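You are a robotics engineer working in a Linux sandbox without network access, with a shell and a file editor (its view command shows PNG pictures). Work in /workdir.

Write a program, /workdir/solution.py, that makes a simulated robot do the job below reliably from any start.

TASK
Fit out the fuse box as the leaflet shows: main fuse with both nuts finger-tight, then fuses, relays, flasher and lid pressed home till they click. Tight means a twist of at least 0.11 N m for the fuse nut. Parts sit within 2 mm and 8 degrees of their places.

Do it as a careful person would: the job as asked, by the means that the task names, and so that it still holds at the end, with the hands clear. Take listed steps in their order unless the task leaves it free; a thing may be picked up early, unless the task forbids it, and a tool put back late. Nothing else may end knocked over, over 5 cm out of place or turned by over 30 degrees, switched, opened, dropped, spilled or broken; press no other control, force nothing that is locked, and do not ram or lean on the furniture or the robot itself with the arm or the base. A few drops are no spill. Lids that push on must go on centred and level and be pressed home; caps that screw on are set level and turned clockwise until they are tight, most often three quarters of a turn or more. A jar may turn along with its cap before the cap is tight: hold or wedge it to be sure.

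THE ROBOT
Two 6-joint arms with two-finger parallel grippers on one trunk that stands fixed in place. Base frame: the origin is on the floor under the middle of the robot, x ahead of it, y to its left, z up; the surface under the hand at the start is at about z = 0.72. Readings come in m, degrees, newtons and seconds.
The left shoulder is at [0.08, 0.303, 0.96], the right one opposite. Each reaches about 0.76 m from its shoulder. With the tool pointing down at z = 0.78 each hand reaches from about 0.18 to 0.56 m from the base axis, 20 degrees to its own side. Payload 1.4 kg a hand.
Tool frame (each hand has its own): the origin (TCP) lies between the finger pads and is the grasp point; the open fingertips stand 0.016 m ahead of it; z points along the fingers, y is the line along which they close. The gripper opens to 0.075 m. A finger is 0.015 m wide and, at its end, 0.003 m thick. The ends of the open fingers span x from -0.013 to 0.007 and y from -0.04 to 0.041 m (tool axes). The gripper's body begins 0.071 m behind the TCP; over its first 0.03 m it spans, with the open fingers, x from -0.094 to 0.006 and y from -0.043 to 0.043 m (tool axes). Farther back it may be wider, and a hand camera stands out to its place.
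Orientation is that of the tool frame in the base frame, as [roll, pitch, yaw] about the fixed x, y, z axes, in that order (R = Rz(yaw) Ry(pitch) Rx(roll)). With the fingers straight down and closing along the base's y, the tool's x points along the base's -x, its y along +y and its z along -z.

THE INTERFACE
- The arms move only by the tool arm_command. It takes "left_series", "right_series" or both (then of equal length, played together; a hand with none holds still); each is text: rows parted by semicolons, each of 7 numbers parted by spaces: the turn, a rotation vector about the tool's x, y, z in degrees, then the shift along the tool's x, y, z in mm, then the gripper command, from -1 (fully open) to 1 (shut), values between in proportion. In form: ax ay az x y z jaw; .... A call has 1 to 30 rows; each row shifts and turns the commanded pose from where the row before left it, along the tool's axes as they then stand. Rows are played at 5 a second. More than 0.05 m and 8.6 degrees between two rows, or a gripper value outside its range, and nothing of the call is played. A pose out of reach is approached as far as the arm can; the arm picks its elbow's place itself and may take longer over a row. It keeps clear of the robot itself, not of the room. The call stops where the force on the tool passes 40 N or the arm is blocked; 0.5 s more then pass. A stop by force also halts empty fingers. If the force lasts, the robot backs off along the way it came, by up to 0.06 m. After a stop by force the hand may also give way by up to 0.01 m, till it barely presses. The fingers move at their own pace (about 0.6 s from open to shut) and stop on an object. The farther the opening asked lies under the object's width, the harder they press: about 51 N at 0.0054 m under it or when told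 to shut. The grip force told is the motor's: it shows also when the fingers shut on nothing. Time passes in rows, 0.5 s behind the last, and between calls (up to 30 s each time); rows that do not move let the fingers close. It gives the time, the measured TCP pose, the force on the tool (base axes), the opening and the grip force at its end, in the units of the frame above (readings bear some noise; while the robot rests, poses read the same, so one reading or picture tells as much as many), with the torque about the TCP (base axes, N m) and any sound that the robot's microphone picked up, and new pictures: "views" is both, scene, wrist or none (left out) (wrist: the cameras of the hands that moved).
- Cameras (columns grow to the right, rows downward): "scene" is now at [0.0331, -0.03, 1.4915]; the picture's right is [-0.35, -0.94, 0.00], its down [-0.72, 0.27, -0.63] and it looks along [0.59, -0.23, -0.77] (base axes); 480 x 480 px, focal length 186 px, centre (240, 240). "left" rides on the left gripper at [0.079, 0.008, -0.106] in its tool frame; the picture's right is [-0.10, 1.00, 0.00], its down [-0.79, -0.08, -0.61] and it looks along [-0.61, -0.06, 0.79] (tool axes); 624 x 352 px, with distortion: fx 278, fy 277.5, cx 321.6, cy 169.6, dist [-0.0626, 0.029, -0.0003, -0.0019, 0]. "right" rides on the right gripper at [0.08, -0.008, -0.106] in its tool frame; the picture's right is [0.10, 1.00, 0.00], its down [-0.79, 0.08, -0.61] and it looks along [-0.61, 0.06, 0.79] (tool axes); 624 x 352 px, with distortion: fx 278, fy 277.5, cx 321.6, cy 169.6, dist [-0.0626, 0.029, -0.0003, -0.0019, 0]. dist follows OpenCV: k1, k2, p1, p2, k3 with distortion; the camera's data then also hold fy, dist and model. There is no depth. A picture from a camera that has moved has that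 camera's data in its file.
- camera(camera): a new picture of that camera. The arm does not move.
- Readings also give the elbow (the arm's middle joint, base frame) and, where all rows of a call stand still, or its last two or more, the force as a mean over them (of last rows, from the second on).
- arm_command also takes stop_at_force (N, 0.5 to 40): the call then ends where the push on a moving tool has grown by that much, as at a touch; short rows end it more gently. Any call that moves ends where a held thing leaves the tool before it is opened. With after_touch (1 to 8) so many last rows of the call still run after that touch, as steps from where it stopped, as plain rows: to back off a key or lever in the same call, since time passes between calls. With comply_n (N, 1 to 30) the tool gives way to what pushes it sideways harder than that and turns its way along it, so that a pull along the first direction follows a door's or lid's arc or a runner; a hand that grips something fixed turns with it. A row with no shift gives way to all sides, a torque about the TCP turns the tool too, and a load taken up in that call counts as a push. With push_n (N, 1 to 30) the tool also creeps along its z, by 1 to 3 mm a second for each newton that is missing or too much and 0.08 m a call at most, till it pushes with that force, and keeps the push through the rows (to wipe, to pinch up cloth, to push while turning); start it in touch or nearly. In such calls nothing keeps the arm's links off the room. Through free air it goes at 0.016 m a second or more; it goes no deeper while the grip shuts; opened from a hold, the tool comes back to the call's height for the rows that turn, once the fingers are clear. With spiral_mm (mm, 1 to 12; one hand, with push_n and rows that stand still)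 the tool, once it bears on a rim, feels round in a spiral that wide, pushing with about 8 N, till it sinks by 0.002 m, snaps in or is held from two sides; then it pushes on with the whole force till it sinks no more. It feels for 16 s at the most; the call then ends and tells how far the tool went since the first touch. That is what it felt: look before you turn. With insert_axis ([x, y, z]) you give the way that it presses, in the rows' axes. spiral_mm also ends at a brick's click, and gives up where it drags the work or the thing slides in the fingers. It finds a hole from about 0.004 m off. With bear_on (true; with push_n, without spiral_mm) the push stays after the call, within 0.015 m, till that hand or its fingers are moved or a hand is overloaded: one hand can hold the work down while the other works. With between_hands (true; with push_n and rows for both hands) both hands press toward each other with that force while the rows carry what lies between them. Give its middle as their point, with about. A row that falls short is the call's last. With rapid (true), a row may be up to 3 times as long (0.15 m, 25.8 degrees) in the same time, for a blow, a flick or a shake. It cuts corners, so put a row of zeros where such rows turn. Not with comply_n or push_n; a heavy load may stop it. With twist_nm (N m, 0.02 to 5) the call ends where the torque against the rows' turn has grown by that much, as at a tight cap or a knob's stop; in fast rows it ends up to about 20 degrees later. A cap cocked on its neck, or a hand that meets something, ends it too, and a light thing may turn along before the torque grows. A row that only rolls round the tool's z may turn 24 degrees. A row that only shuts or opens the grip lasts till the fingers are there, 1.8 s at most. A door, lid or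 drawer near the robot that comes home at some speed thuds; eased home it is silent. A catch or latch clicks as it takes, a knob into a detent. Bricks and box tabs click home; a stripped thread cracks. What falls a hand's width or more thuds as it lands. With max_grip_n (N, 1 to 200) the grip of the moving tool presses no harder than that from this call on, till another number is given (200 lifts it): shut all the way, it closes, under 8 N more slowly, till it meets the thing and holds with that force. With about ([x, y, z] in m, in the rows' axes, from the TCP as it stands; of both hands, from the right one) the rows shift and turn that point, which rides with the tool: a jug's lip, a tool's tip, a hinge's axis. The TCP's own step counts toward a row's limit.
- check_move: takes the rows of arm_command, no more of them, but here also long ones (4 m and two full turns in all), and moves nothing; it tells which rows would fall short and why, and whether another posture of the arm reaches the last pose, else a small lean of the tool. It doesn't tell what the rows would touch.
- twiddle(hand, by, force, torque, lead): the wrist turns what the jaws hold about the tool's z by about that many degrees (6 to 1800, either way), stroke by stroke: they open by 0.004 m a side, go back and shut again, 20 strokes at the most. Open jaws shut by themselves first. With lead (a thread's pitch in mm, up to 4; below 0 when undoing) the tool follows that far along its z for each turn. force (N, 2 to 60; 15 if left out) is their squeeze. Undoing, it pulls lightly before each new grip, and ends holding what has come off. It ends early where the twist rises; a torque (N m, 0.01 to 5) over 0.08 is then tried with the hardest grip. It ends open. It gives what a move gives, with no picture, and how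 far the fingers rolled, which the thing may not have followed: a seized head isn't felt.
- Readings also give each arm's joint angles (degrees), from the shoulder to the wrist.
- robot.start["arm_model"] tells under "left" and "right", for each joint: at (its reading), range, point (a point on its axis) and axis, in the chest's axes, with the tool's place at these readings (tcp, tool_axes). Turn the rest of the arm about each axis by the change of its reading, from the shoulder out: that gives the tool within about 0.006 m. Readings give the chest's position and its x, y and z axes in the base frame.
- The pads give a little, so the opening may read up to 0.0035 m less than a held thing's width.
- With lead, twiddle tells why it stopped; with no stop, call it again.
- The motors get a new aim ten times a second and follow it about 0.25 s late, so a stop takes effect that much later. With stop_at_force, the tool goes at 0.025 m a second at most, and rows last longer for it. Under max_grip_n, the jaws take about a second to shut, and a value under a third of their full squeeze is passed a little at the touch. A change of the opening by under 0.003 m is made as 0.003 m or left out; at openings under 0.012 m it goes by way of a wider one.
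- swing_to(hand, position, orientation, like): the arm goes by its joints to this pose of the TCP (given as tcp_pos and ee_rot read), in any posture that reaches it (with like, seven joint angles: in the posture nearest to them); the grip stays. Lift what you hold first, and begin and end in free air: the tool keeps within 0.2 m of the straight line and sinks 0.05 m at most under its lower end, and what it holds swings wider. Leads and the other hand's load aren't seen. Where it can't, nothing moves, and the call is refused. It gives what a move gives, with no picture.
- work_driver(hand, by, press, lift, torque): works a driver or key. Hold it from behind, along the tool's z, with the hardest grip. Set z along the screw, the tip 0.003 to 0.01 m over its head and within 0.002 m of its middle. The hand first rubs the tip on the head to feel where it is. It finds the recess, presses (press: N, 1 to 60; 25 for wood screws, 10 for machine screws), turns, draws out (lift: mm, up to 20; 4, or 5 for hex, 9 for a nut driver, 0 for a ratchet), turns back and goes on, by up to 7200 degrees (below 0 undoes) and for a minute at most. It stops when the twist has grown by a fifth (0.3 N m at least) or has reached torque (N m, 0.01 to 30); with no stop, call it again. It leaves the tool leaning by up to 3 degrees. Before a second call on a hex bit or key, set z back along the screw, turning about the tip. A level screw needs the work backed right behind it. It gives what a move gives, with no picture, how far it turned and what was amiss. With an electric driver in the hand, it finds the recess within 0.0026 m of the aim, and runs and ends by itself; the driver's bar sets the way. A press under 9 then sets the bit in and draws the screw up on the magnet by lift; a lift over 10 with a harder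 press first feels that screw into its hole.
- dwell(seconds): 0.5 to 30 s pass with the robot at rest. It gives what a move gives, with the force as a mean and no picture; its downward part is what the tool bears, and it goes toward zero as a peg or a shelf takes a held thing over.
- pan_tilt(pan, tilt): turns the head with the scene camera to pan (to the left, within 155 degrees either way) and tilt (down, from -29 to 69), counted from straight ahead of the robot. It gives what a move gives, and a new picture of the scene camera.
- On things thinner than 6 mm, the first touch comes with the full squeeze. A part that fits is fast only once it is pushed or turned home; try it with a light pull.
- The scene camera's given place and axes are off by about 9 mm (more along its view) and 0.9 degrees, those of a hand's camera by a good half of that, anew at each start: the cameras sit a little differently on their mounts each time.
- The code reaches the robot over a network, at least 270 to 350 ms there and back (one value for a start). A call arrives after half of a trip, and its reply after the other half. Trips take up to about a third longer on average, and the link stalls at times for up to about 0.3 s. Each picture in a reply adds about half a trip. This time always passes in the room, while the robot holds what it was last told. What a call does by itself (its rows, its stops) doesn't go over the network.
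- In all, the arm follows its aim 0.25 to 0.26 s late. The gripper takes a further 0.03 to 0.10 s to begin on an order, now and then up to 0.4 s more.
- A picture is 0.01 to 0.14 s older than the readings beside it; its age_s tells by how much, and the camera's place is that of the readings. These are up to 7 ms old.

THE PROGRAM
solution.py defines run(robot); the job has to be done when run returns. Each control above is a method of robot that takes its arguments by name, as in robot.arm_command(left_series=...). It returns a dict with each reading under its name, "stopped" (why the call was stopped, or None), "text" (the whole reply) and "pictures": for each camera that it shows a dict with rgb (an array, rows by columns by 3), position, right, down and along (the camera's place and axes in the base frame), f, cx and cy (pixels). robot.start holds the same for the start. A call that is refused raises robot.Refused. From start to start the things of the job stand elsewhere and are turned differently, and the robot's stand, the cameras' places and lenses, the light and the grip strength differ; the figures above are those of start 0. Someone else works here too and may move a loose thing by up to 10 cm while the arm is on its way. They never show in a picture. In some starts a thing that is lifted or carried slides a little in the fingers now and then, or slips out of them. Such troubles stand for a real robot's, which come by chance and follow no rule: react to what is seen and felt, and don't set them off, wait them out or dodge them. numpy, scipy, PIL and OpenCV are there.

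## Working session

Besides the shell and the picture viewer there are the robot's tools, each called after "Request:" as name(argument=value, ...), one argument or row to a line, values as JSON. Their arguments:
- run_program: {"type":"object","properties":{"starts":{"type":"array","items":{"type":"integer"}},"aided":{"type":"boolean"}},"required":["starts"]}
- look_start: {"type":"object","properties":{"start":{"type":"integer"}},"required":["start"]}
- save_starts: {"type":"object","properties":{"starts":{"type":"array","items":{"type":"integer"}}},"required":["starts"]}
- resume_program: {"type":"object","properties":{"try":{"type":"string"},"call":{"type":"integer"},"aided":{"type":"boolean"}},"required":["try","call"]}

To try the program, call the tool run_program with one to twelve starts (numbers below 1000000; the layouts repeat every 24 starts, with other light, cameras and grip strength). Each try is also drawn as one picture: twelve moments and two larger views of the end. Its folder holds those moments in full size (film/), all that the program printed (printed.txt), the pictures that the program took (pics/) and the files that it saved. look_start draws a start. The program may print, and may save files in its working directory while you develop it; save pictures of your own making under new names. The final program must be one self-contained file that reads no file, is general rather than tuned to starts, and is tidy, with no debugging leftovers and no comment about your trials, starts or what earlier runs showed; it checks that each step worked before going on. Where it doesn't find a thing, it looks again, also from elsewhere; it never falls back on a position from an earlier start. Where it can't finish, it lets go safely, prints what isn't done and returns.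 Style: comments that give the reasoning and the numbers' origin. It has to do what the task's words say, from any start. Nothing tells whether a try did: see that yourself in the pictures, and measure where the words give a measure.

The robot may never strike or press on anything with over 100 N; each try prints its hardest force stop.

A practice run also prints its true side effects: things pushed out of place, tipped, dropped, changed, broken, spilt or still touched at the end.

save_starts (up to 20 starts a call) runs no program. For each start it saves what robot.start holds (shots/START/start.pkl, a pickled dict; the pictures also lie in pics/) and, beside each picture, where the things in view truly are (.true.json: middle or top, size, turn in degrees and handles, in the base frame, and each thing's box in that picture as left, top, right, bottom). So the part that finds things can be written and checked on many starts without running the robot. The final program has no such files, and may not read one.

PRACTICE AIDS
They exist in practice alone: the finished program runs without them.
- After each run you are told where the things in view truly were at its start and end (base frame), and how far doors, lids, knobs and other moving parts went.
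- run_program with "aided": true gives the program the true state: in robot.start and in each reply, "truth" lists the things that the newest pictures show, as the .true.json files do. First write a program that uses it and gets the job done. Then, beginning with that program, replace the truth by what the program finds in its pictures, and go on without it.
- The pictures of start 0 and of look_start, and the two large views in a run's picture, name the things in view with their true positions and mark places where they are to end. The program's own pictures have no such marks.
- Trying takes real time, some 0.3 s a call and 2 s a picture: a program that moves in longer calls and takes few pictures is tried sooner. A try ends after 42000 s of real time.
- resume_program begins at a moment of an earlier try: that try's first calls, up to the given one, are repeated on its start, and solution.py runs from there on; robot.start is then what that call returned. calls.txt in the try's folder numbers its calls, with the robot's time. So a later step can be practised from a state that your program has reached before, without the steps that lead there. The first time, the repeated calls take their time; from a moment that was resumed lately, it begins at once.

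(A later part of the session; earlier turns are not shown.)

```bash
cd /workdir && wc -l src/*.py && cat /tmp/bash_jobs.1000/788c7ef35077/stdout | tail -30
```

```text
    62 src/dbg.py
   194 src/s1_geom.py
    74 src/s1h_shape.py
   371 src/s2_arm.py
   149 src/s3_box.py
   162 src/s3k_kinds.py
    55 src/s4_cal.py
   242 src/s4v_vision.py
   220 src/s5_room.py
   299 src/s6_find.py
   267 src/s7_plan.py
   220 src/s8_work.py
   304 src/s9_fit.py
  2619 total
    ~~~~~~~~~~~~^^^^^^^^^^^^^^^^^^^
  File "/workdir/tools/dry.py", line 34, in persist
    s.story,s.now,t=[],p,time.time(); sol.say=lambda e:s.story.append('!!%s'%(e if isinstance(e,Trouble) else __import__('traceback').format_exc())); Fitter.persist(s,step,p,min(n,2))
                                                                                                                                                      ~~~~~~~~~~~~~~^^^^^^^^^^^^^^^^^^^
  File "/workdir/dev/sol.py", line 2487, in persist
    return step(part)
  File "/workdir/dev/sol.py", line 2516, in fit
    self.place(self.bring(part))
               ~~~~~~~~~~^^^^^^
  File "/workdir/dev/sol.py", line 2242, in bring
    self.improve(part, fitting, limit)
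    ~~~~~~~~~~~~^^^^^^^^^^^^^^^^^^^^^^
  File "/workdir/dev/sol.py", line 2226, in improve
    return self.move(part, fetches, fitting)
           ~~~~~~~~~^^^^^^^^^^^^^^^^^^^^^^^^
  File "/workdir/dev/sol.py", line 2212, in move
    planned = self.pick(hand, part, grip, opening, twist, anyhow=True)
  File "/workdir/tools/dry.py", line 30, in pick
    def pick(s,h,p,g,o,twist=0.,anyhow=False): s.story.append('%s%s%.0f%s'%('' if p is s.now else '(%d)'%s.parts.index(p),h.side[0],g.lean/DEG,'t%.0f'%(twist/DEG) if twist else '')); return Fitter.pick(s,h,p,g,o,twist,anyhow)
                                                                                                                                                                                              ~~~~~~~~~~~^^^^^^^^^^^^^^^^^^^^^^^^
  File "/workdir/dev/sol.py", line 2137, in pick
    self.pry(hand)
    ~~~~~~~~^^^^^^
  File "/workdir/dev/sol.py", line 2154, in pry
    self.paint(view)
    ~~~~~~~~~~^^^^^^
  File "/workdir/dev/sol.py", line 1503, in paint
    view.free = view.free * clear_of(np.eye(4), PLATE) * (1 - clear_of(self.box, BENCH))
                ^^^^^^^^^
AttributeError: 'NoneType' object has no attribute 'free'
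```

```bash
cd /workdir && cat src/s7_plan.py
```

```text
# ---------------------------------------------------------------- planning
# Most parts lie on their side, and no one grip both lifts them and fits them.  So one hand picks the
# part with its head sticking out, and the other takes it by the head.  A part that lies badly for
# this is first moved to a better place.

RELEASE = 5 * MM        # the fingers open by this much to let go of a fitted part
THREAD = 7.5 * MM       # a nut that rests on its stud is this far above its seat: six turns of an M8 thread
PITCH = 1.25 * MM
NUT_OPENING = 19 * MM   # 2 mm a side beyond its corners
NUT_LIFT = 10 * MM      # the fingers turn back this much higher


def backed(T, distance):
    """Tool poses drawn back, half upward and half along the fingers."""
    way = UP - T[..., :3, 2]
    return poses(T[..., :3, 3] + distance * way / np.linalg.norm(way, axis=-1, keepdims=True), T[..., :3, :3])


def strain(hand, q):
    """A cost for postures near the joints' limits or with a straight elbow; NaN when out of reach.
    The elbow's steps scatter by 0.25 degrees at a bend of 60, by 0.7 at 35 and by 1.5 at 25."""
    margin = np.minimum(q - hand.limits[:, 0], hand.limits[:, 1] - q).min(-1)
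    return np.clip(1 - margin / (20 * DEG), 0, None) + np.clip((44 * DEG / q[..., 2]) ** 3 - 0.4, 0, None)


def gripper_gap(A, a, B, b):
    """The room between two grippers at the poses A and B with the openings a and b, fingertips aside."""
    (ours, our_radii), (theirs, their_radii) = gripper_points(round(a, 3)), gripper_points(round(b, 3))
    ours, our_radii = apply(inv(B) @ A, ours[our_radii > 0]), our_radii[our_radii > 0]
    return min((cKDTree(theirs[their_radii == r]).query(ours, distance_upper_bound=0.15)[0] - our_radii).min() - r
               for r in np.unique(their_radii)[1:])


@functools.lru_cache(maxsize=1)
def meeting_places():
    """Random poses low over the bench between the arms, among which a handover is sought."""
    places = np.random.default_rng(0).uniform([0.26, -0.12, 0.79], [0.40, 0.12, 0.89], (20000, 3))
    return poses(places, Rotation.random(len(places), random_state=0).as_matrix())


class Planner(Finder):
    def seating(self, hand, part, G, width):
        """The best of the part's equal seats for a hand that holds it by G: cost, pose in the box frame."""
        seats = part.seat @ part.kind.turns
        lift = shift(z=THREAD * (part.kind.name == "nut"))      # a nut is gripped anew as it goes down
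        T = self.box @ seats @ G
        cost = strain(hand, hand.postures(T, STRETCHED + 6 * DEG)) + strain(hand, hand.postures(shift(z=part.kind.hover) @ T, STRETCHED))
        cost += 0.3 * (1 + T[:, :3, 0] @ self.box[:3, 0])        # from the front the camera sees most marks
        for k in np.argsort(cost)[:(cost < 9).sum()]:
            if self.room(hand, lift @ T[k], width + RELEASE, [part])[0] > 0.5 * MM:
                return cost[k], seats[k]
        return np.inf, None

    def fitting_grips(self, part, slack=0.7):
        """The hands and grips that can fit the part, from the best to those that cost `slack` more."""
        options = [(self.seating(hand, part, grip.G, grip.width)[0] + abs(grip.lean) / (25 * DEG) + (grip.width > 20 * MM) * 0.5, hand, grip)
                   for hand in self.hands for grip in part.kind.top_grips]
        options.sort(key=lambda option: option[0])
        return [option for option in options if option[0] < min(options[0][0] + slack, np.inf)]

    def ways(self, part, up, fitting):
        """The hands and grips that can start the part to its seat when it lies with `up` upward."""
        if up[2] > 0.5:
            return fitting
        ways = []
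        for grip in () if part.kind.flat else part.kind.offering_grips(up):
            for hand in self.hands:
                costs = (cost for cost, taker, top in fitting
                         if taker is not hand and gripper_gap(grip.G, grip.width + 0.012, top.G, top.width + 0.01) > 8 * MM)
                ways += [(cost + abs(grip.lean) / (40 * DEG), hand, grip) for cost in itertools.islice(costs, 1)]
        return ways

    def grasp_cost(self, hand, part, T, grip, elbow=BENT):
        """Cost of closing the fingers at the pose T, and the opening to come with."""
        cost = strain(hand, hand.postures(T, elbow)) + 0 * strain(hand, hand.postures(backed(T, 0.035), STRETCHED))
        way, best = np.array([backed(T, d) for d in (1.5 * MM, 8 * MM, 20 * MM, 35 * MM)]), (np.inf, None)
        for extra, spare in (0.0, 16 * MM), (0.4, 10 * MM), (1.0, 6 * MM):
            if cost + extra < min(best[0], 9):
                opening = min(grip.width + spare, FULL_OPENING)
                room = self.room(hand, way, opening, [part] if part.kind.name != "lid" else [], floor=False).min()
                if room > 0.5 * MM and self.room(hand, way[0], opening, [part])[0] > 0:
                    best = min(best, (cost + extra + max(0, 1.5 - room / (2.5 * MM)), opening))
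        return best

    def plugged(self, part):
        """Whether the part stands in one of the block's slots."""
        return part.T[2, 2] > 0.9 and apply(part.T, part.kind.foot)[2] < self.level(part.T[:3, 3]) - 3 * MM

    def direct(self, part, fitting):
        """A hand, grip and opening with which the part can go from where it lies to its seat."""
        options = [(cost + extra, hand, grip, opening) for cost, hand, grip in self.ways(part, part.kind.up(part.T), fitting)
                   for extra, opening in [self.grasp_cost(hand, part, part.T @ grip.G, grip)] if extra < 2.5]
        return min(options, key=lambda option: option[0])[1:] if options and not self.plugged(part) else None

    def fetches(self, part):
        """Hands, grips, twists and openings that can lift the part, best first.  Where no grip is in
        reach, the fingers come twisted against the part and turn it as they close."""
        up, options = part.kind.up(part.T), []
        grips = part.kind.prying_grips() if self.plugged(part) else part.kind.any_grips(up)
        for twists in ([0], [-12, 12], [-25, 25], [-38, 38]):
            for hand, grip, twist in itertools.product(self.hands, grips, np.array(twists) * DEG):
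                T = part.T @ pose(R=rot(up * twist)) @ grip.G
                extra, opening = self.grasp_cost(hand, part, T, grip, STRETCHED)
                if extra < 9:
                    options.append((extra + grip.cost + abs(twist) / (15 * DEG), hand, grip, twist, opening))
            if options:
                return sorted(options, key=lambda option: option[0])
        return []

    def prospects(self, part, T):
        """About how hard the part would be to lift at each of the poses T.  Where no grip will do, it is
        still better off nearer to an arm."""
        best = np.full(len(T), 8.0)
        for hand, grip in itertools.product(self.hands, part.kind.any_grips(part.kind.up(part.T))):
            cost = strain(hand, hand.postures(T @ grip.G, STRETCHED)) + grip.cost
            some = np.flatnonzero(cost < best)
            some = some[self.room(hand, backed(T[some] @ grip.G, 1.5 * MM), min(grip.width + 16 * MM, FULL_OPENING), [part]) > 0]
            best[some] = cost[some]
        reach = np.min([np.linalg.norm((T[:, :3, 3] - hand.shoulder)[:, :2], axis=1) for hand in self.hands], 0)
        return best + np.clip([reach - 0.61, 0.28 - T[:, 0, 3]], 0, None).sum(0) / 0.015

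    def dragging(self, part):
        """How the fingertips can drag a part to where it is easier to lift: the hand, the tool's first and
        last pose, and the part's shift.  None if they cannot."""
        angle, length = np.meshgrid(np.arange(0, 360, 15) * DEG, np.arange(0, 0.101, 0.005), indexing="ij")
        moves = np.stack([np.cos(angle), np.sin(angle), 0 * angle], -1) * length[..., None]
        T, skin = poses(part.T[:3, 3] + moves, part.T[:3, :3]), part.kind.shape.edges[0, ::2].astype(np.float32)
        room = np.array([clearances(line, skin, 0 * skin[:, 0], self.solids([part])) for line in T])
        cost = np.clip(0.02 - room, 0, None) / 0.008 + length / 0.06
        cost[np.cumsum(room < min(room[0, 0], 3 * MM) - 1 * MM, 1) > 0] = np.inf
        cost[cost < np.inf] += self.prospects(part, T[cost < np.inf])
        drags = sorted(((line[k], shifts[k]) for line, shifts in zip(cost, moves) for k in [2 + line[2:].argmin()]), key=lambda drag: drag[0])
        best = np.inf, None
        for (after, move), hand in itertools.product(drags[:14], self.hands):
            for depth, gap, risk in (5.5 * MM, 2.5 * MM, 0), (3 * MM, 0, 3):        # the second way needs less reach
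                if after < cost[0, 0] - 0.3 and after + risk < best[0]:
                    extra, path = self.raking(hand, part, move, depth, gap)
                    if after + risk + extra < best[0]:
                        best = after + risk + extra, (hand, path, move)
        return best[1]

    def raking(self, hand, part, move, depth, gap):
        """Cost, and first and last pose, of the shut fingers as they drag a part by `move`.  They come
        down `gap` behind it and `depth` below its top; the part trails them by some 5 mm."""
        way, across, skin = unit(move), np.cross(UP, unit(move)), apply(part.T, part.kind.opaque.edges[0])
        depth = min(np.ptp(skin[:, 2]) - 1 * MM, depth)
        height = skin[:, 2].max() - depth
        lean, roll, side = combinations(np.arange(-40, 79, 2) * DEG, np.arange(-90, 91, 15) * DEG, np.array([-30, -15, 0, 15, 30]) * DEG)
        R = attitudes(heading(part.T[:3, 3] - hand.shoulder), lean, roll, side)
        points, radii = gripper_points(0.0)
        tips = points[(radii == 0) & (points[:, 2] > 0)] @ R.transpose(0, 2, 1).astype(np.float32)
        bottom = tips[..., 2].min(1)
        ahead = np.where(tips[..., 2] < bottom[:, None] + depth, tips @ way, -1)
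        bearing = np.where(ahead > ahead.max(1, keepdims=True) - 3 * MM, tips @ across, np.nan)
        left, right = np.nanmax(bearing, 1), np.nanmin(bearing, 1)
        behind = (skin[skin[:, 2] > height] @ way).min() - gap - ahead.max(1)
        T = poses(np.c_[behind, part.T[:3, 3] @ across - (left + right) / 2, height - bottom] @ [way, across, UP], R)
        cost = 0.5 * strain(hand, hand.postures(T, STRETCHED)) + 0 * strain(hand, hand.postures(backed(T, 0.035), STRETCHED))
        cost += np.clip(2 - (left - right) / (6 * MM), 0, None) + 1 + R[:, 2, 2]        # from a narrow edge it slips aside
        fine = np.argsort(cost)[:min(600, (cost < 99).sum())]
        for first in range(0, len(fine), 16):
            some = fine[first:first + 16]
            for i, radius in itertools.product(some[self.room(hand, T[some], 0.0, [part]) > 0][:6], (np.inf, 0.15)):
                tip, shifts = apply(T[i], (0, 0, TIP)), np.outer((0.25, 0.5, 0.75, 1.0), move + 5 * MM * way)
                path = np.array([pose(tip + d, rot(np.cross(d, UP) / radius)) @ pose(-tip) @ T[i] for d in shifts])        # or it swings from the wrist
                passed = np.array([*path, backed(T[i], 0.035)])
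                if not np.isnan(hand.postures(passed, STRETCHED - 2 * DEG)).any() and self.room(hand, passed, 0.0, [part]).min() > -0.5 * MM:
                    return cost[i], np.array([T[i], path[-1]])
        return np.inf, None

    def from_edge(self, points):
        """How far the points are behind the bench's front edge."""
        return apply(inv(self.box), points)[..., 0] - BENCH.corners[:, 0].min()

    def bare(self, points, without=()):
        """How far around each point the bench is free of things."""
        points = points * (1, 1, 0) + (self.bench + 4 * MM) * UP
        return np.min([np.linalg.norm((np.abs(apply(inv(S), points)) - half).clip(0), axis=1) for S, half in self.solids(without)], 0)

    def free_places(self, part):
        """Places on the bench with room for the part and the fingers, and a cost for each."""
        places = grid(np.arange(0.26, 0.56, 0.02), np.arange(-0.34, 0.35, 0.02), self.bench).reshape(-1, 3)
        radius = np.linalg.norm(part.kind.shape.corners[:, :2], axis=1).max() if part.kind.flat else part.kind.shape.high[2] * 2
        room = self.bare(places, [part]) - radius
        cost = np.clip(1 - room / 0.04, 0, None) * 2 + np.linalg.norm(places[:, :2] - (0.32, 0), axis=1) * 3
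        keep = np.flatnonzero((room > (-0.03 if part.kind.name == "lid" else 0.008)) & (self.from_edge(places) > 0.6 * radius + 0.03))
        keep = keep[np.argsort(cost[keep])[:70]]
        return places[keep], cost[keep]

    def staging(self, part, hand, G, fitting):
        """Where a hand that holds the part by G best lays it down: cost and pose.

        Best is a pose from which it can go to its seat.  A part that lies on a wrong face is laid
        on a better one if the grip allows.
        """
        kind, (places, crowded) = part.kind, self.free_places(part)
        k, yaw = combinations(np.arange(len(places)), np.arange(0, 360, 15) * DEG)
        now, options, opening = kind.up(part.T), [], round(np.ptp(kind.body.corners @ G[:3, 1]) + 0.012, 3)
        turning = 6.0 if self.ways(part, now, fitting) else -6.0
        for up in np.unique([kind.up(turn(y=(180 + lean) * DEG) @ inv(G)) for lean in (-8, 8)], axis=0):
            topples = abs(up @ {"blade": Z, "main": Y}.get(kind.name, 0 * Z)) > 0.5        # then it should fall the right way
            P = kind.resting(unit(up + 0.35 * topples * kind.ups[0]), places[k, 0], places[k, 1], yaw, self.bench)
            P[:, 2, 3] += self.bench - min(lowest(P[0] @ G, *gripper_points(opening)), apply(P[0], kind.shape.corners)[:, 2].min())
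            cost = crowded[k] + strain(hand, hand.postures(P @ G, STRETCHED + 8 * DEG)) + turning * (up @ now < 0.9)
            P, cost = P[cost < 99], cost[cost < 99]
            stuck = 8.0 - 3 * up[2] * kind.flat + 8 * np.linalg.norm(P[:, :2, 3] - (0.32, 0), axis=1)
            options += [(c, T, None) for c, T in zip(cost + stuck, P)]
            for way in self.ways(part, up, fitting)[:12]:
                total = cost + way[0] - fitting[0][0] + 2 * strain(way[1], way[1].postures(P @ way[2].G))
                options += [(total[i], P[i], way) for i in np.argsort(total)[:40] if total[i] < 20]
        options.sort(key=lambda option: option[0])
        for cost, P, way in options[:150] + [option for option in options[150:] if option[2] is None][::5]:
            if self.can_lay(part, hand, P, G, opening) and (way is None or self.grasp_cost(way[1], part, P @ way[2].G, way[2])[0] < 1.5):
                return cost, P
        return np.inf, None

    def can_lay(self, part, hand, P, G, opening):
        skin = part.kind.shape.edges[0].astype(np.float32)
        return (clearances(P[None], skin, np.zeros(len(skin), np.float32), self.solids([part]))[0] > 8 * MM
                and self.room(hand, P @ G, opening, [part], floor=False)[0] > 5 * MM
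                and not np.isnan(hand.postures(shift(z=0.03) @ P @ G, STRETCHED)[0]))

    def meeting(self, giver, taker, fitting):
        """A pose in the air for the part that `giver` holds, and the grip by which `taker` takes it."""
        A, best = inv(giver.grip), (np.inf, None, None)
        places = meeting_places()
        places = places[self.from_edge(places[:, :3, 3]) > 0.07]
        cost = strain(giver, giver.postures(places @ A)) + 3 * (places[:, 2, 3] - 0.79)
        cost += 0.5 * strain(giver, giver.postures(places @ A @ shift(z=-0.05), STRETCHED))
        places, cost = places[cost < 9], cost[cost < 9]
        cost += np.clip(1 - self.bare(places[:, :3, 3]) / 0.05, 0, None)        # where it can be picked up if it falls
        for extra, hand, grip in fitting:
            if hand is taker and extra < best[0] and gripper_gap(A, giver.opening + 0.012, grip.G, grip.width + 0.01) > 6 * MM:
                away = grip.G @ shift(z=-0.05)
                total = extra + cost + strain(taker, taker.postures(places @ grip.G)) + 0.5 * strain(taker, taker.postures(places @ away, STRETCHED))
                for k in np.argsort(total)[:(total < best[0]).sum()]:
                    if (total[k] < best[0] and self.room(giver, places[k] @ np.array([A, A @ shift(z=-0.05)])).min() > 0.02
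                            and self.room(taker, places[k] @ np.array([grip.G, away]), 0.04).min() > 0.02):
                        best = total[k], places[k], grip
        return best[1:]

    def stroke(self, hand, part, height):
        """The best clockwise stroke of a nut at `height` above its seat: tool poses 5 degrees apart.

        The main fuse's body stands 12 mm from the stud, so that a finger can pass it only above its top.
        The open fingers need room only where they come down and where they let go.  Each grip turns the
        nut to the nearest flat, so only whole sixths of a turn count.  In the end a deep grip counts most.
        """
        turns = poses((0, 0, height), Rotation.from_rotvec(np.outer(np.arange(0, -600, -5) * DEG, Z)).as_matrix())
        first, last = np.triu_indices(len(turns), 9)
        sixths = np.minimum((last - first + 3) // 12, 4 if height > 0.3 * MM else 1)
        gain, best = sixths - 0.07 * np.abs(last - first - 12 * sixths), (0, None)
        for depth, lean in itertools.product((6.5, 5.3, 4.0), (0, 10, -10, 20, -20, 30, 40, 48)):
            T = self.box @ part.seat @ turns @ Grip(part.kind, Z, Y, lean * DEG, depth * MM).G
            cost = strain(hand, hand.postures(T, STRETCHED + 6 * DEG)) + 0 * strain(hand, hand.postures(shift(z=NUT_LIFT) @ T, STRETCHED))
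            fine, ends, worth = cost < 9, cost < 9, gain * depth * (1 - abs(lean) / 150)
            if fine.any() and worth.max() > best[0]:
                ends[fine], fine[fine] = [self.room(hand, T[fine], opening, [part]) > 0.3 * MM for opening in (NUT_OPENING, 13 * MM)]
                blocked = np.cumsum(~fine)
                value = worth / (1 + 0.7 * cost[first] + 0.2 * cost[last])
                value[~(ends[first] & ends[last] & (blocked[first] == blocked[last]))] = 0
                k = value.argmax()
                if value[k] > best[0]:
                    best = value[k], T[first[k]:last[k] + 1]
        return best[1]
```

```bash
cd /workdir && cat src/s8_work.py
```

```text
# ---------------------------------------------------------------- handling

DRAG_PUSH = 2.0         # N; keeps the fingers from riding over a part that they drag
PRY_PUSH = 10.0         # N; with the block's own 4 N, it outweighs the lever's 0.45 N m
AWKWARD = 5.0           # a grip that costs more than this is a last resort


class Handler(Planner):
    def shut(self, hand, width):
        """Closes the fingers; tells whether they hold something of this width.  The pads give by up to 3.5 mm."""
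        hand.jaw = 1.0
        hand.play([hand.command] * 3)
        log('shut', hand.side, hand.opening, '%.4f' % width)  #DBG
        return width - 3.5 * MM < hand.opening < width + 2 * MM

    def lower(self, hand, T, within=0.5 * MM):
        """Brings the fingers down until they or their load touch, at about the pose T."""
        way = hand.lever((0, 0, TIP))[1]
        hand.dip(2 * MM + hand.settle(pose(way / way[2] * 2 * MM) @ T, within=within, weight=0.4), 1.2)

    def withdraw(self, hand, distance=0.04):
        """Straight up at first, to get clear of the neighbours; a stretched arm has to draw in as well."""
        path = hand.arc(hand.q + np.array([0, -6, 6, 0, 0, 0]) * DEG)        # at worst: the shoulder up, the elbow in
        for rise in (0.0, 0.15 * distance, 0.4 * distance):
            corner = shift(z=rise) @ hand.tool()
            with contextlib.suppress(Trouble):
                path = hand.line(corner) + hand.line(backed(corner, distance - rise), start=hand.solve(corner, STRETCHED - 3 * DEG, DEG))
        hand.follow(path)

    def back_away(self, hand):
        """Draws the fingers out from between those of the other hand: 50 mm, or as far as the arm can."""
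        q = hand.postures(hand.tool() @ poses(np.outer([1, 2, 3, 4], -12.5 * MM * Z), np.eye(3)), STRETCHED - 4 * DEG, DEG)
        hand.follow(q[~np.isnan(q[:, 0])])

    def check_place(self, hand, part, read):
        view = self.look(hand)
        if (not self.locate(part, view, read) or self.block_astray(view)) and not part.doubted:
            part.doubted = True        # if it is found here again, it was only glare
            raise Trouble("the %s or the block is not where it was" % part.name)

    def approach(self, hand, part, G):
        """Brings the hand to 35 mm from the pose G in the part's frame, and makes sure that the part is there."""
        self.travel(hand, hand.solve(backed(part.T @ G, 0.035)))
        self.check_place(hand, part, True)

    def close_in(self, hand, part, G):
        """A move ends some millimetres off, so the fingers are set right before they pass the part's top."""
        depth = apply(part.T, part.kind.body.corners)[:, 2].max() - apply(part.T @ G, PAD)[:, 2].min()
        above = backed(part.T @ G, np.clip(depth + 5 * MM, 8 * MM, 30 * MM))
        hand.go(above)
        hand.settle(above, within=1.5 * MM, tries=12)
        self.check_place(hand, part, False)
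        if depth > 8 * MM:
            hand.go(backed(part.T @ G, 4 * MM), 5 * MM)

    def drag(self, part, hand, path, move):
        log('DRAG', part.name, hand.side, move / MM, hand.solve(path[0]) / DEG, np.arccos(-path[:, 2, 2]) / DEG, part.T[:3, 3] / MM)  #DBG
        hand.set_opening(0.0)
        start = part.T
        self.approach(hand, part, inv(start) @ path[0])
        T, end = pose((part.T - start)[:3, 3]) @ path        # how it is turned does not matter
        hand.go(backed(T, 12 * MM))
        hand.settle(backed(T, 10 * MM), within=1.5 * MM)
        hand.settle(T, within=1.2 * MM)
        hand.follow(hand.line(end, 4 * MM), learn=False, push=DRAG_PUSH)
        log('dragged', hand.force); shot(hand.view(), [(part.kind.shape, pose(move) @ part.T)], 'dragged', size=150)  #DBG
        part.T = pose(move) @ part.T
        self.withdraw(hand)
        self.search_again(part)
        log('MOVED', None if part.T is None else (part.T - start)[:3, 3] / MM)  #DBG

    def pick(self, hand, part, grip, opening, twist=0.0, anyhow=False):
        """Lifts a part, unless it lies otherwise than it seemed.  Returns whether it is held as planned.
        If `anyhow`, another hold will do as well."""
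        log('PICK', part.name, hand.side, grip.up, grip.G[:3, 1], '%.0f %.0f' % (grip.lean / DEG, twist / DEG), '%.4f %.4f' % (grip.depth, opening))  #DBG
        hand.set_opening(opening)
        G = pose(R=rot(grip.up * twist)) @ grip.G
        expected = part.T @ G
        self.approach(hand, part, G)
        if part.kind.name == "flasher" and abs(grip.up[2]) < 0.5:        # it may have rolled, which does not matter to the grip
            roll = turn(z=heading(part.kind.up(part.T)) - heading(grip.up))
            G, grip = roll @ G, Grip(part.kind, roll[:3, :3] @ grip.up, roll[:3, :3] @ grip.G[:3, 1], grip.lean, grip.depth, grip.out)
        if (np.abs(between(expected, part.T @ G)) > np.array([15, 15, 15, 30, 30, 30]) * U6).any():
            log('OTHERWISE')  #DBG
            return False
        self.close_in(hand, part, G)
        if grip.touch:
            self.lower(hand, part.T @ G)
        else:
            hand.settle(part.T @ G, weight=0.7)
        planned = self.shut(hand, grip.width)
        if not (planned or anyhow and part.kind.thinnest < hand.opening < opening - 2 * MM):
            hand.set_opening(opening)
            raise Trouble("the fingers missed the " + part.name)
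        grasp = inv(hand.tool()) @ part.T @ pose(R=rot(grip.up * twist))
        hand.load, hand.grip, part.source, part.doubted = part, inv(grip.G), part.T, False
        hand.grip[:3, :3] = rot(rotvec(grasp[:3, :3] @ hand.grip[:3, :3].T) * Y) @ hand.grip[:3, :3]        # the pads square the rest
        hand.grip[0, 3] = grasp[0, 3]
        if not grip.touch:
            hand.grip[2, 3] = grasp[2, 3]
        if self.plugged(part):
            self.pry(hand)
        self.withdraw(hand)
        hand.check_load()
        return planned

    def pry(self, hand):
        """The block would come up with a part that is plugged into it.  So the fingers rock on their tips,
        which levers the part out and holds the block down."""
        T, pivot = hand.tool(), PAD[0]
        hand.press(T, pivot, -PRY_PUSH * UP)
        for angle in (10, 20, 30, 40):        # its pins reach 10 mm deep, 14 mm from the pivot
            hand.press(T @ pose(pivot) @ turn(y=-angle * DEG) @ pose(-pivot), pivot, -PRY_PUSH * UP, onward=True)
            log('pry', between(T, hand.tool()) / U6, hand.force, hand.moment, hand.heard)  #DBG
        hand.ease()
        rocked = hand.tool()
        hand.go(shift(z=0.025) @ rocked)
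        view = self.look(hand)
        self.paint(view)
        if self.block_astray(view):
            hand.go(rocked)
            hand.load = None
            raise Trouble("the block came up as well")

    def lay(self, hand, P):
        part, T = hand.load, P @ inv(hand.grip)
        log('LAY', part.name, P[:3, 3], part.kind.up(P))  #DBG
        self.travel(hand, hand.solve(shift(z=0.03) @ T))
        hand.go(shift(z=4 * MM) @ T)
        hand.check_load()
        self.lower(hand, T, 1.2 * MM)
        part.T = pose((hand.tool() @ hand.grip - P)[:3, 3] * (1, 1, 0)) @ P
        hand.set_opening(hand.opening + 0.012)
        hand.load = None
        self.withdraw(hand)

    def hand_over(self, giver, fitting):
        taker, part = self.other(giver), giver.load
        P, grip = self.meeting(giver, taker, fitting)
        if P is None:
            raise Trouble("no handover was found for the " + part.name)
        log('MEET', P[:3, 3], (P @ inv(giver.grip))[:3, 2], (P @ grip.G)[:3, 2], grip.G[:3, 1], '%.0f' % (grip.lean / DEG))  #DBG
        self.in_hand(giver, P @ inv(giver.grip))
        taker.set_opening(grip.width + 0.01)
        P = giver.tool() @ giver.grip
        self.travel(taker, taker.solve(P @ grip.G @ shift(z=-0.05)), alone=False)
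        taker.go(P @ grip.G @ shift(z=-0.02))
        taker.settle(P @ grip.G @ shift(z=-0.02), within=1.5 * MM)
        view = self.look(taker)
        Q = read_print(part.kind, self.trace_held(part.kind, P, [view], 4, 1), [view])
        if np.linalg.norm(between(P, Q)[3:]) > 30 * DEG:
            giver.grip = inv(giver.tool()) @ Q
            raise Trouble("the %s is held the wrong way round" % part.name)
        taker.go(Q @ grip.G @ shift(z=-3 * MM))
        taker.settle(Q @ grip.G)
        if not self.shut(taker, grip.width):
            taker.set_opening(grip.width + 0.01)
            raise Trouble("the %s hand missed the %s" % (taker.side, part.name))
        giver.set_opening(giver.opening + 0.012)
        taker.play([taker.command])
        taker.load, taker.grip, giver.load = part, inv(grip.G), None
        taker.grip[[0, 2], 3] = (inv(taker.tool()) @ Q)[[0, 2], 3]
        self.back_away(giver)
        taker.check_load()
        return taker

    def move(self, part, fetches, fitting):
        """Lifts a part to a better place.  A leaning grip can turn it from a face that is of no use."""
        options, useless = [], not self.ways(part, part.kind.up(part.T), fitting)
        for hand in self.hands:
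            own = [option for option in fetches if option[1] is hand]
            for cost, _, grip, twist, opening in own[:4] + [option for option in own[4:] if useless and abs(option[2].lean) > 35 * DEG][:4]:
                options.append((cost + self.staging(part, hand, grip.G, fitting)[0], hand, grip, opening, twist))
        cost, hand, grip, opening, twist = min(options, key=lambda option: option[0])
        if cost == np.inf:
            raise Trouble("there is no place for the " + part.name)
        planned = self.pick(hand, part, grip, opening, twist, anyhow=True)
        if hand.load is not None:
            self.put_down(hand, fitting)
            if not planned or twist or part.T[2, :3] @ grip.up < 0.97:        # it may have turned or toppled
                self.search_again(part)

    def improve(self, part, fitting, limit):
        """Makes a part easier to take.  It is dragged if the best grip costs more than `limit`; if it
        cannot be got at, its neighbour has to make way."""
        fetches = self.fetches(part)
        dragging = None if fetches and fetches[0][0] < limit else self.dragging(part)
        if dragging is not None:
            return self.drag(part, *dragging)
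        if fetches:
            return self.move(part, fetches, fitting)
        gaps = {other: np.linalg.norm(apply(other.T, other.kind.shape.edges[0]) - part.T[:3, 3], axis=1).min()
                for other in self.parts if other is not part and other.T is not None and not other.fitted}
        for other in sorted(gaps, key=gaps.get):
            if gaps[other] < 0.1 and self.fetches(other):
                return self.move(other, self.fetches(other), self.fitting_grips(other))
        raise Trouble("no grip can lift the " + part.name)

    def bring(self, part):
        """Gets the part into a hand that can fit it."""
        for slack, limit in [(0.7, AWKWARD)] * 3 + [(2.0, np.inf)] * 3:
            fitting = self.fitting_grips(part, slack)
            if not fitting:
                raise Trouble("no grip can fit the " + part.name)
            way = self.direct(part, fitting)
            if way is None:
                self.improve(part, fitting, limit)
                continue
            hand, grip, opening = way
            if self.pick(hand, part, grip, opening):
                return hand if grip.up[2] > 0.5 else self.hand_over(hand, self.fitting_grips(part, slack + 0.5))
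        raise Trouble("the %s could not be brought to its seat" % part.name)

    def put_down(self, hand, fitting):
        P = self.staging(hand.load, hand, inv(hand.grip), fitting)[1]
        if P is None and not hand.load.kind.flat:
            raise Trouble("there is no place for the " + hand.load.name)
        self.lay(hand, hand.load.source if P is None else P)
```

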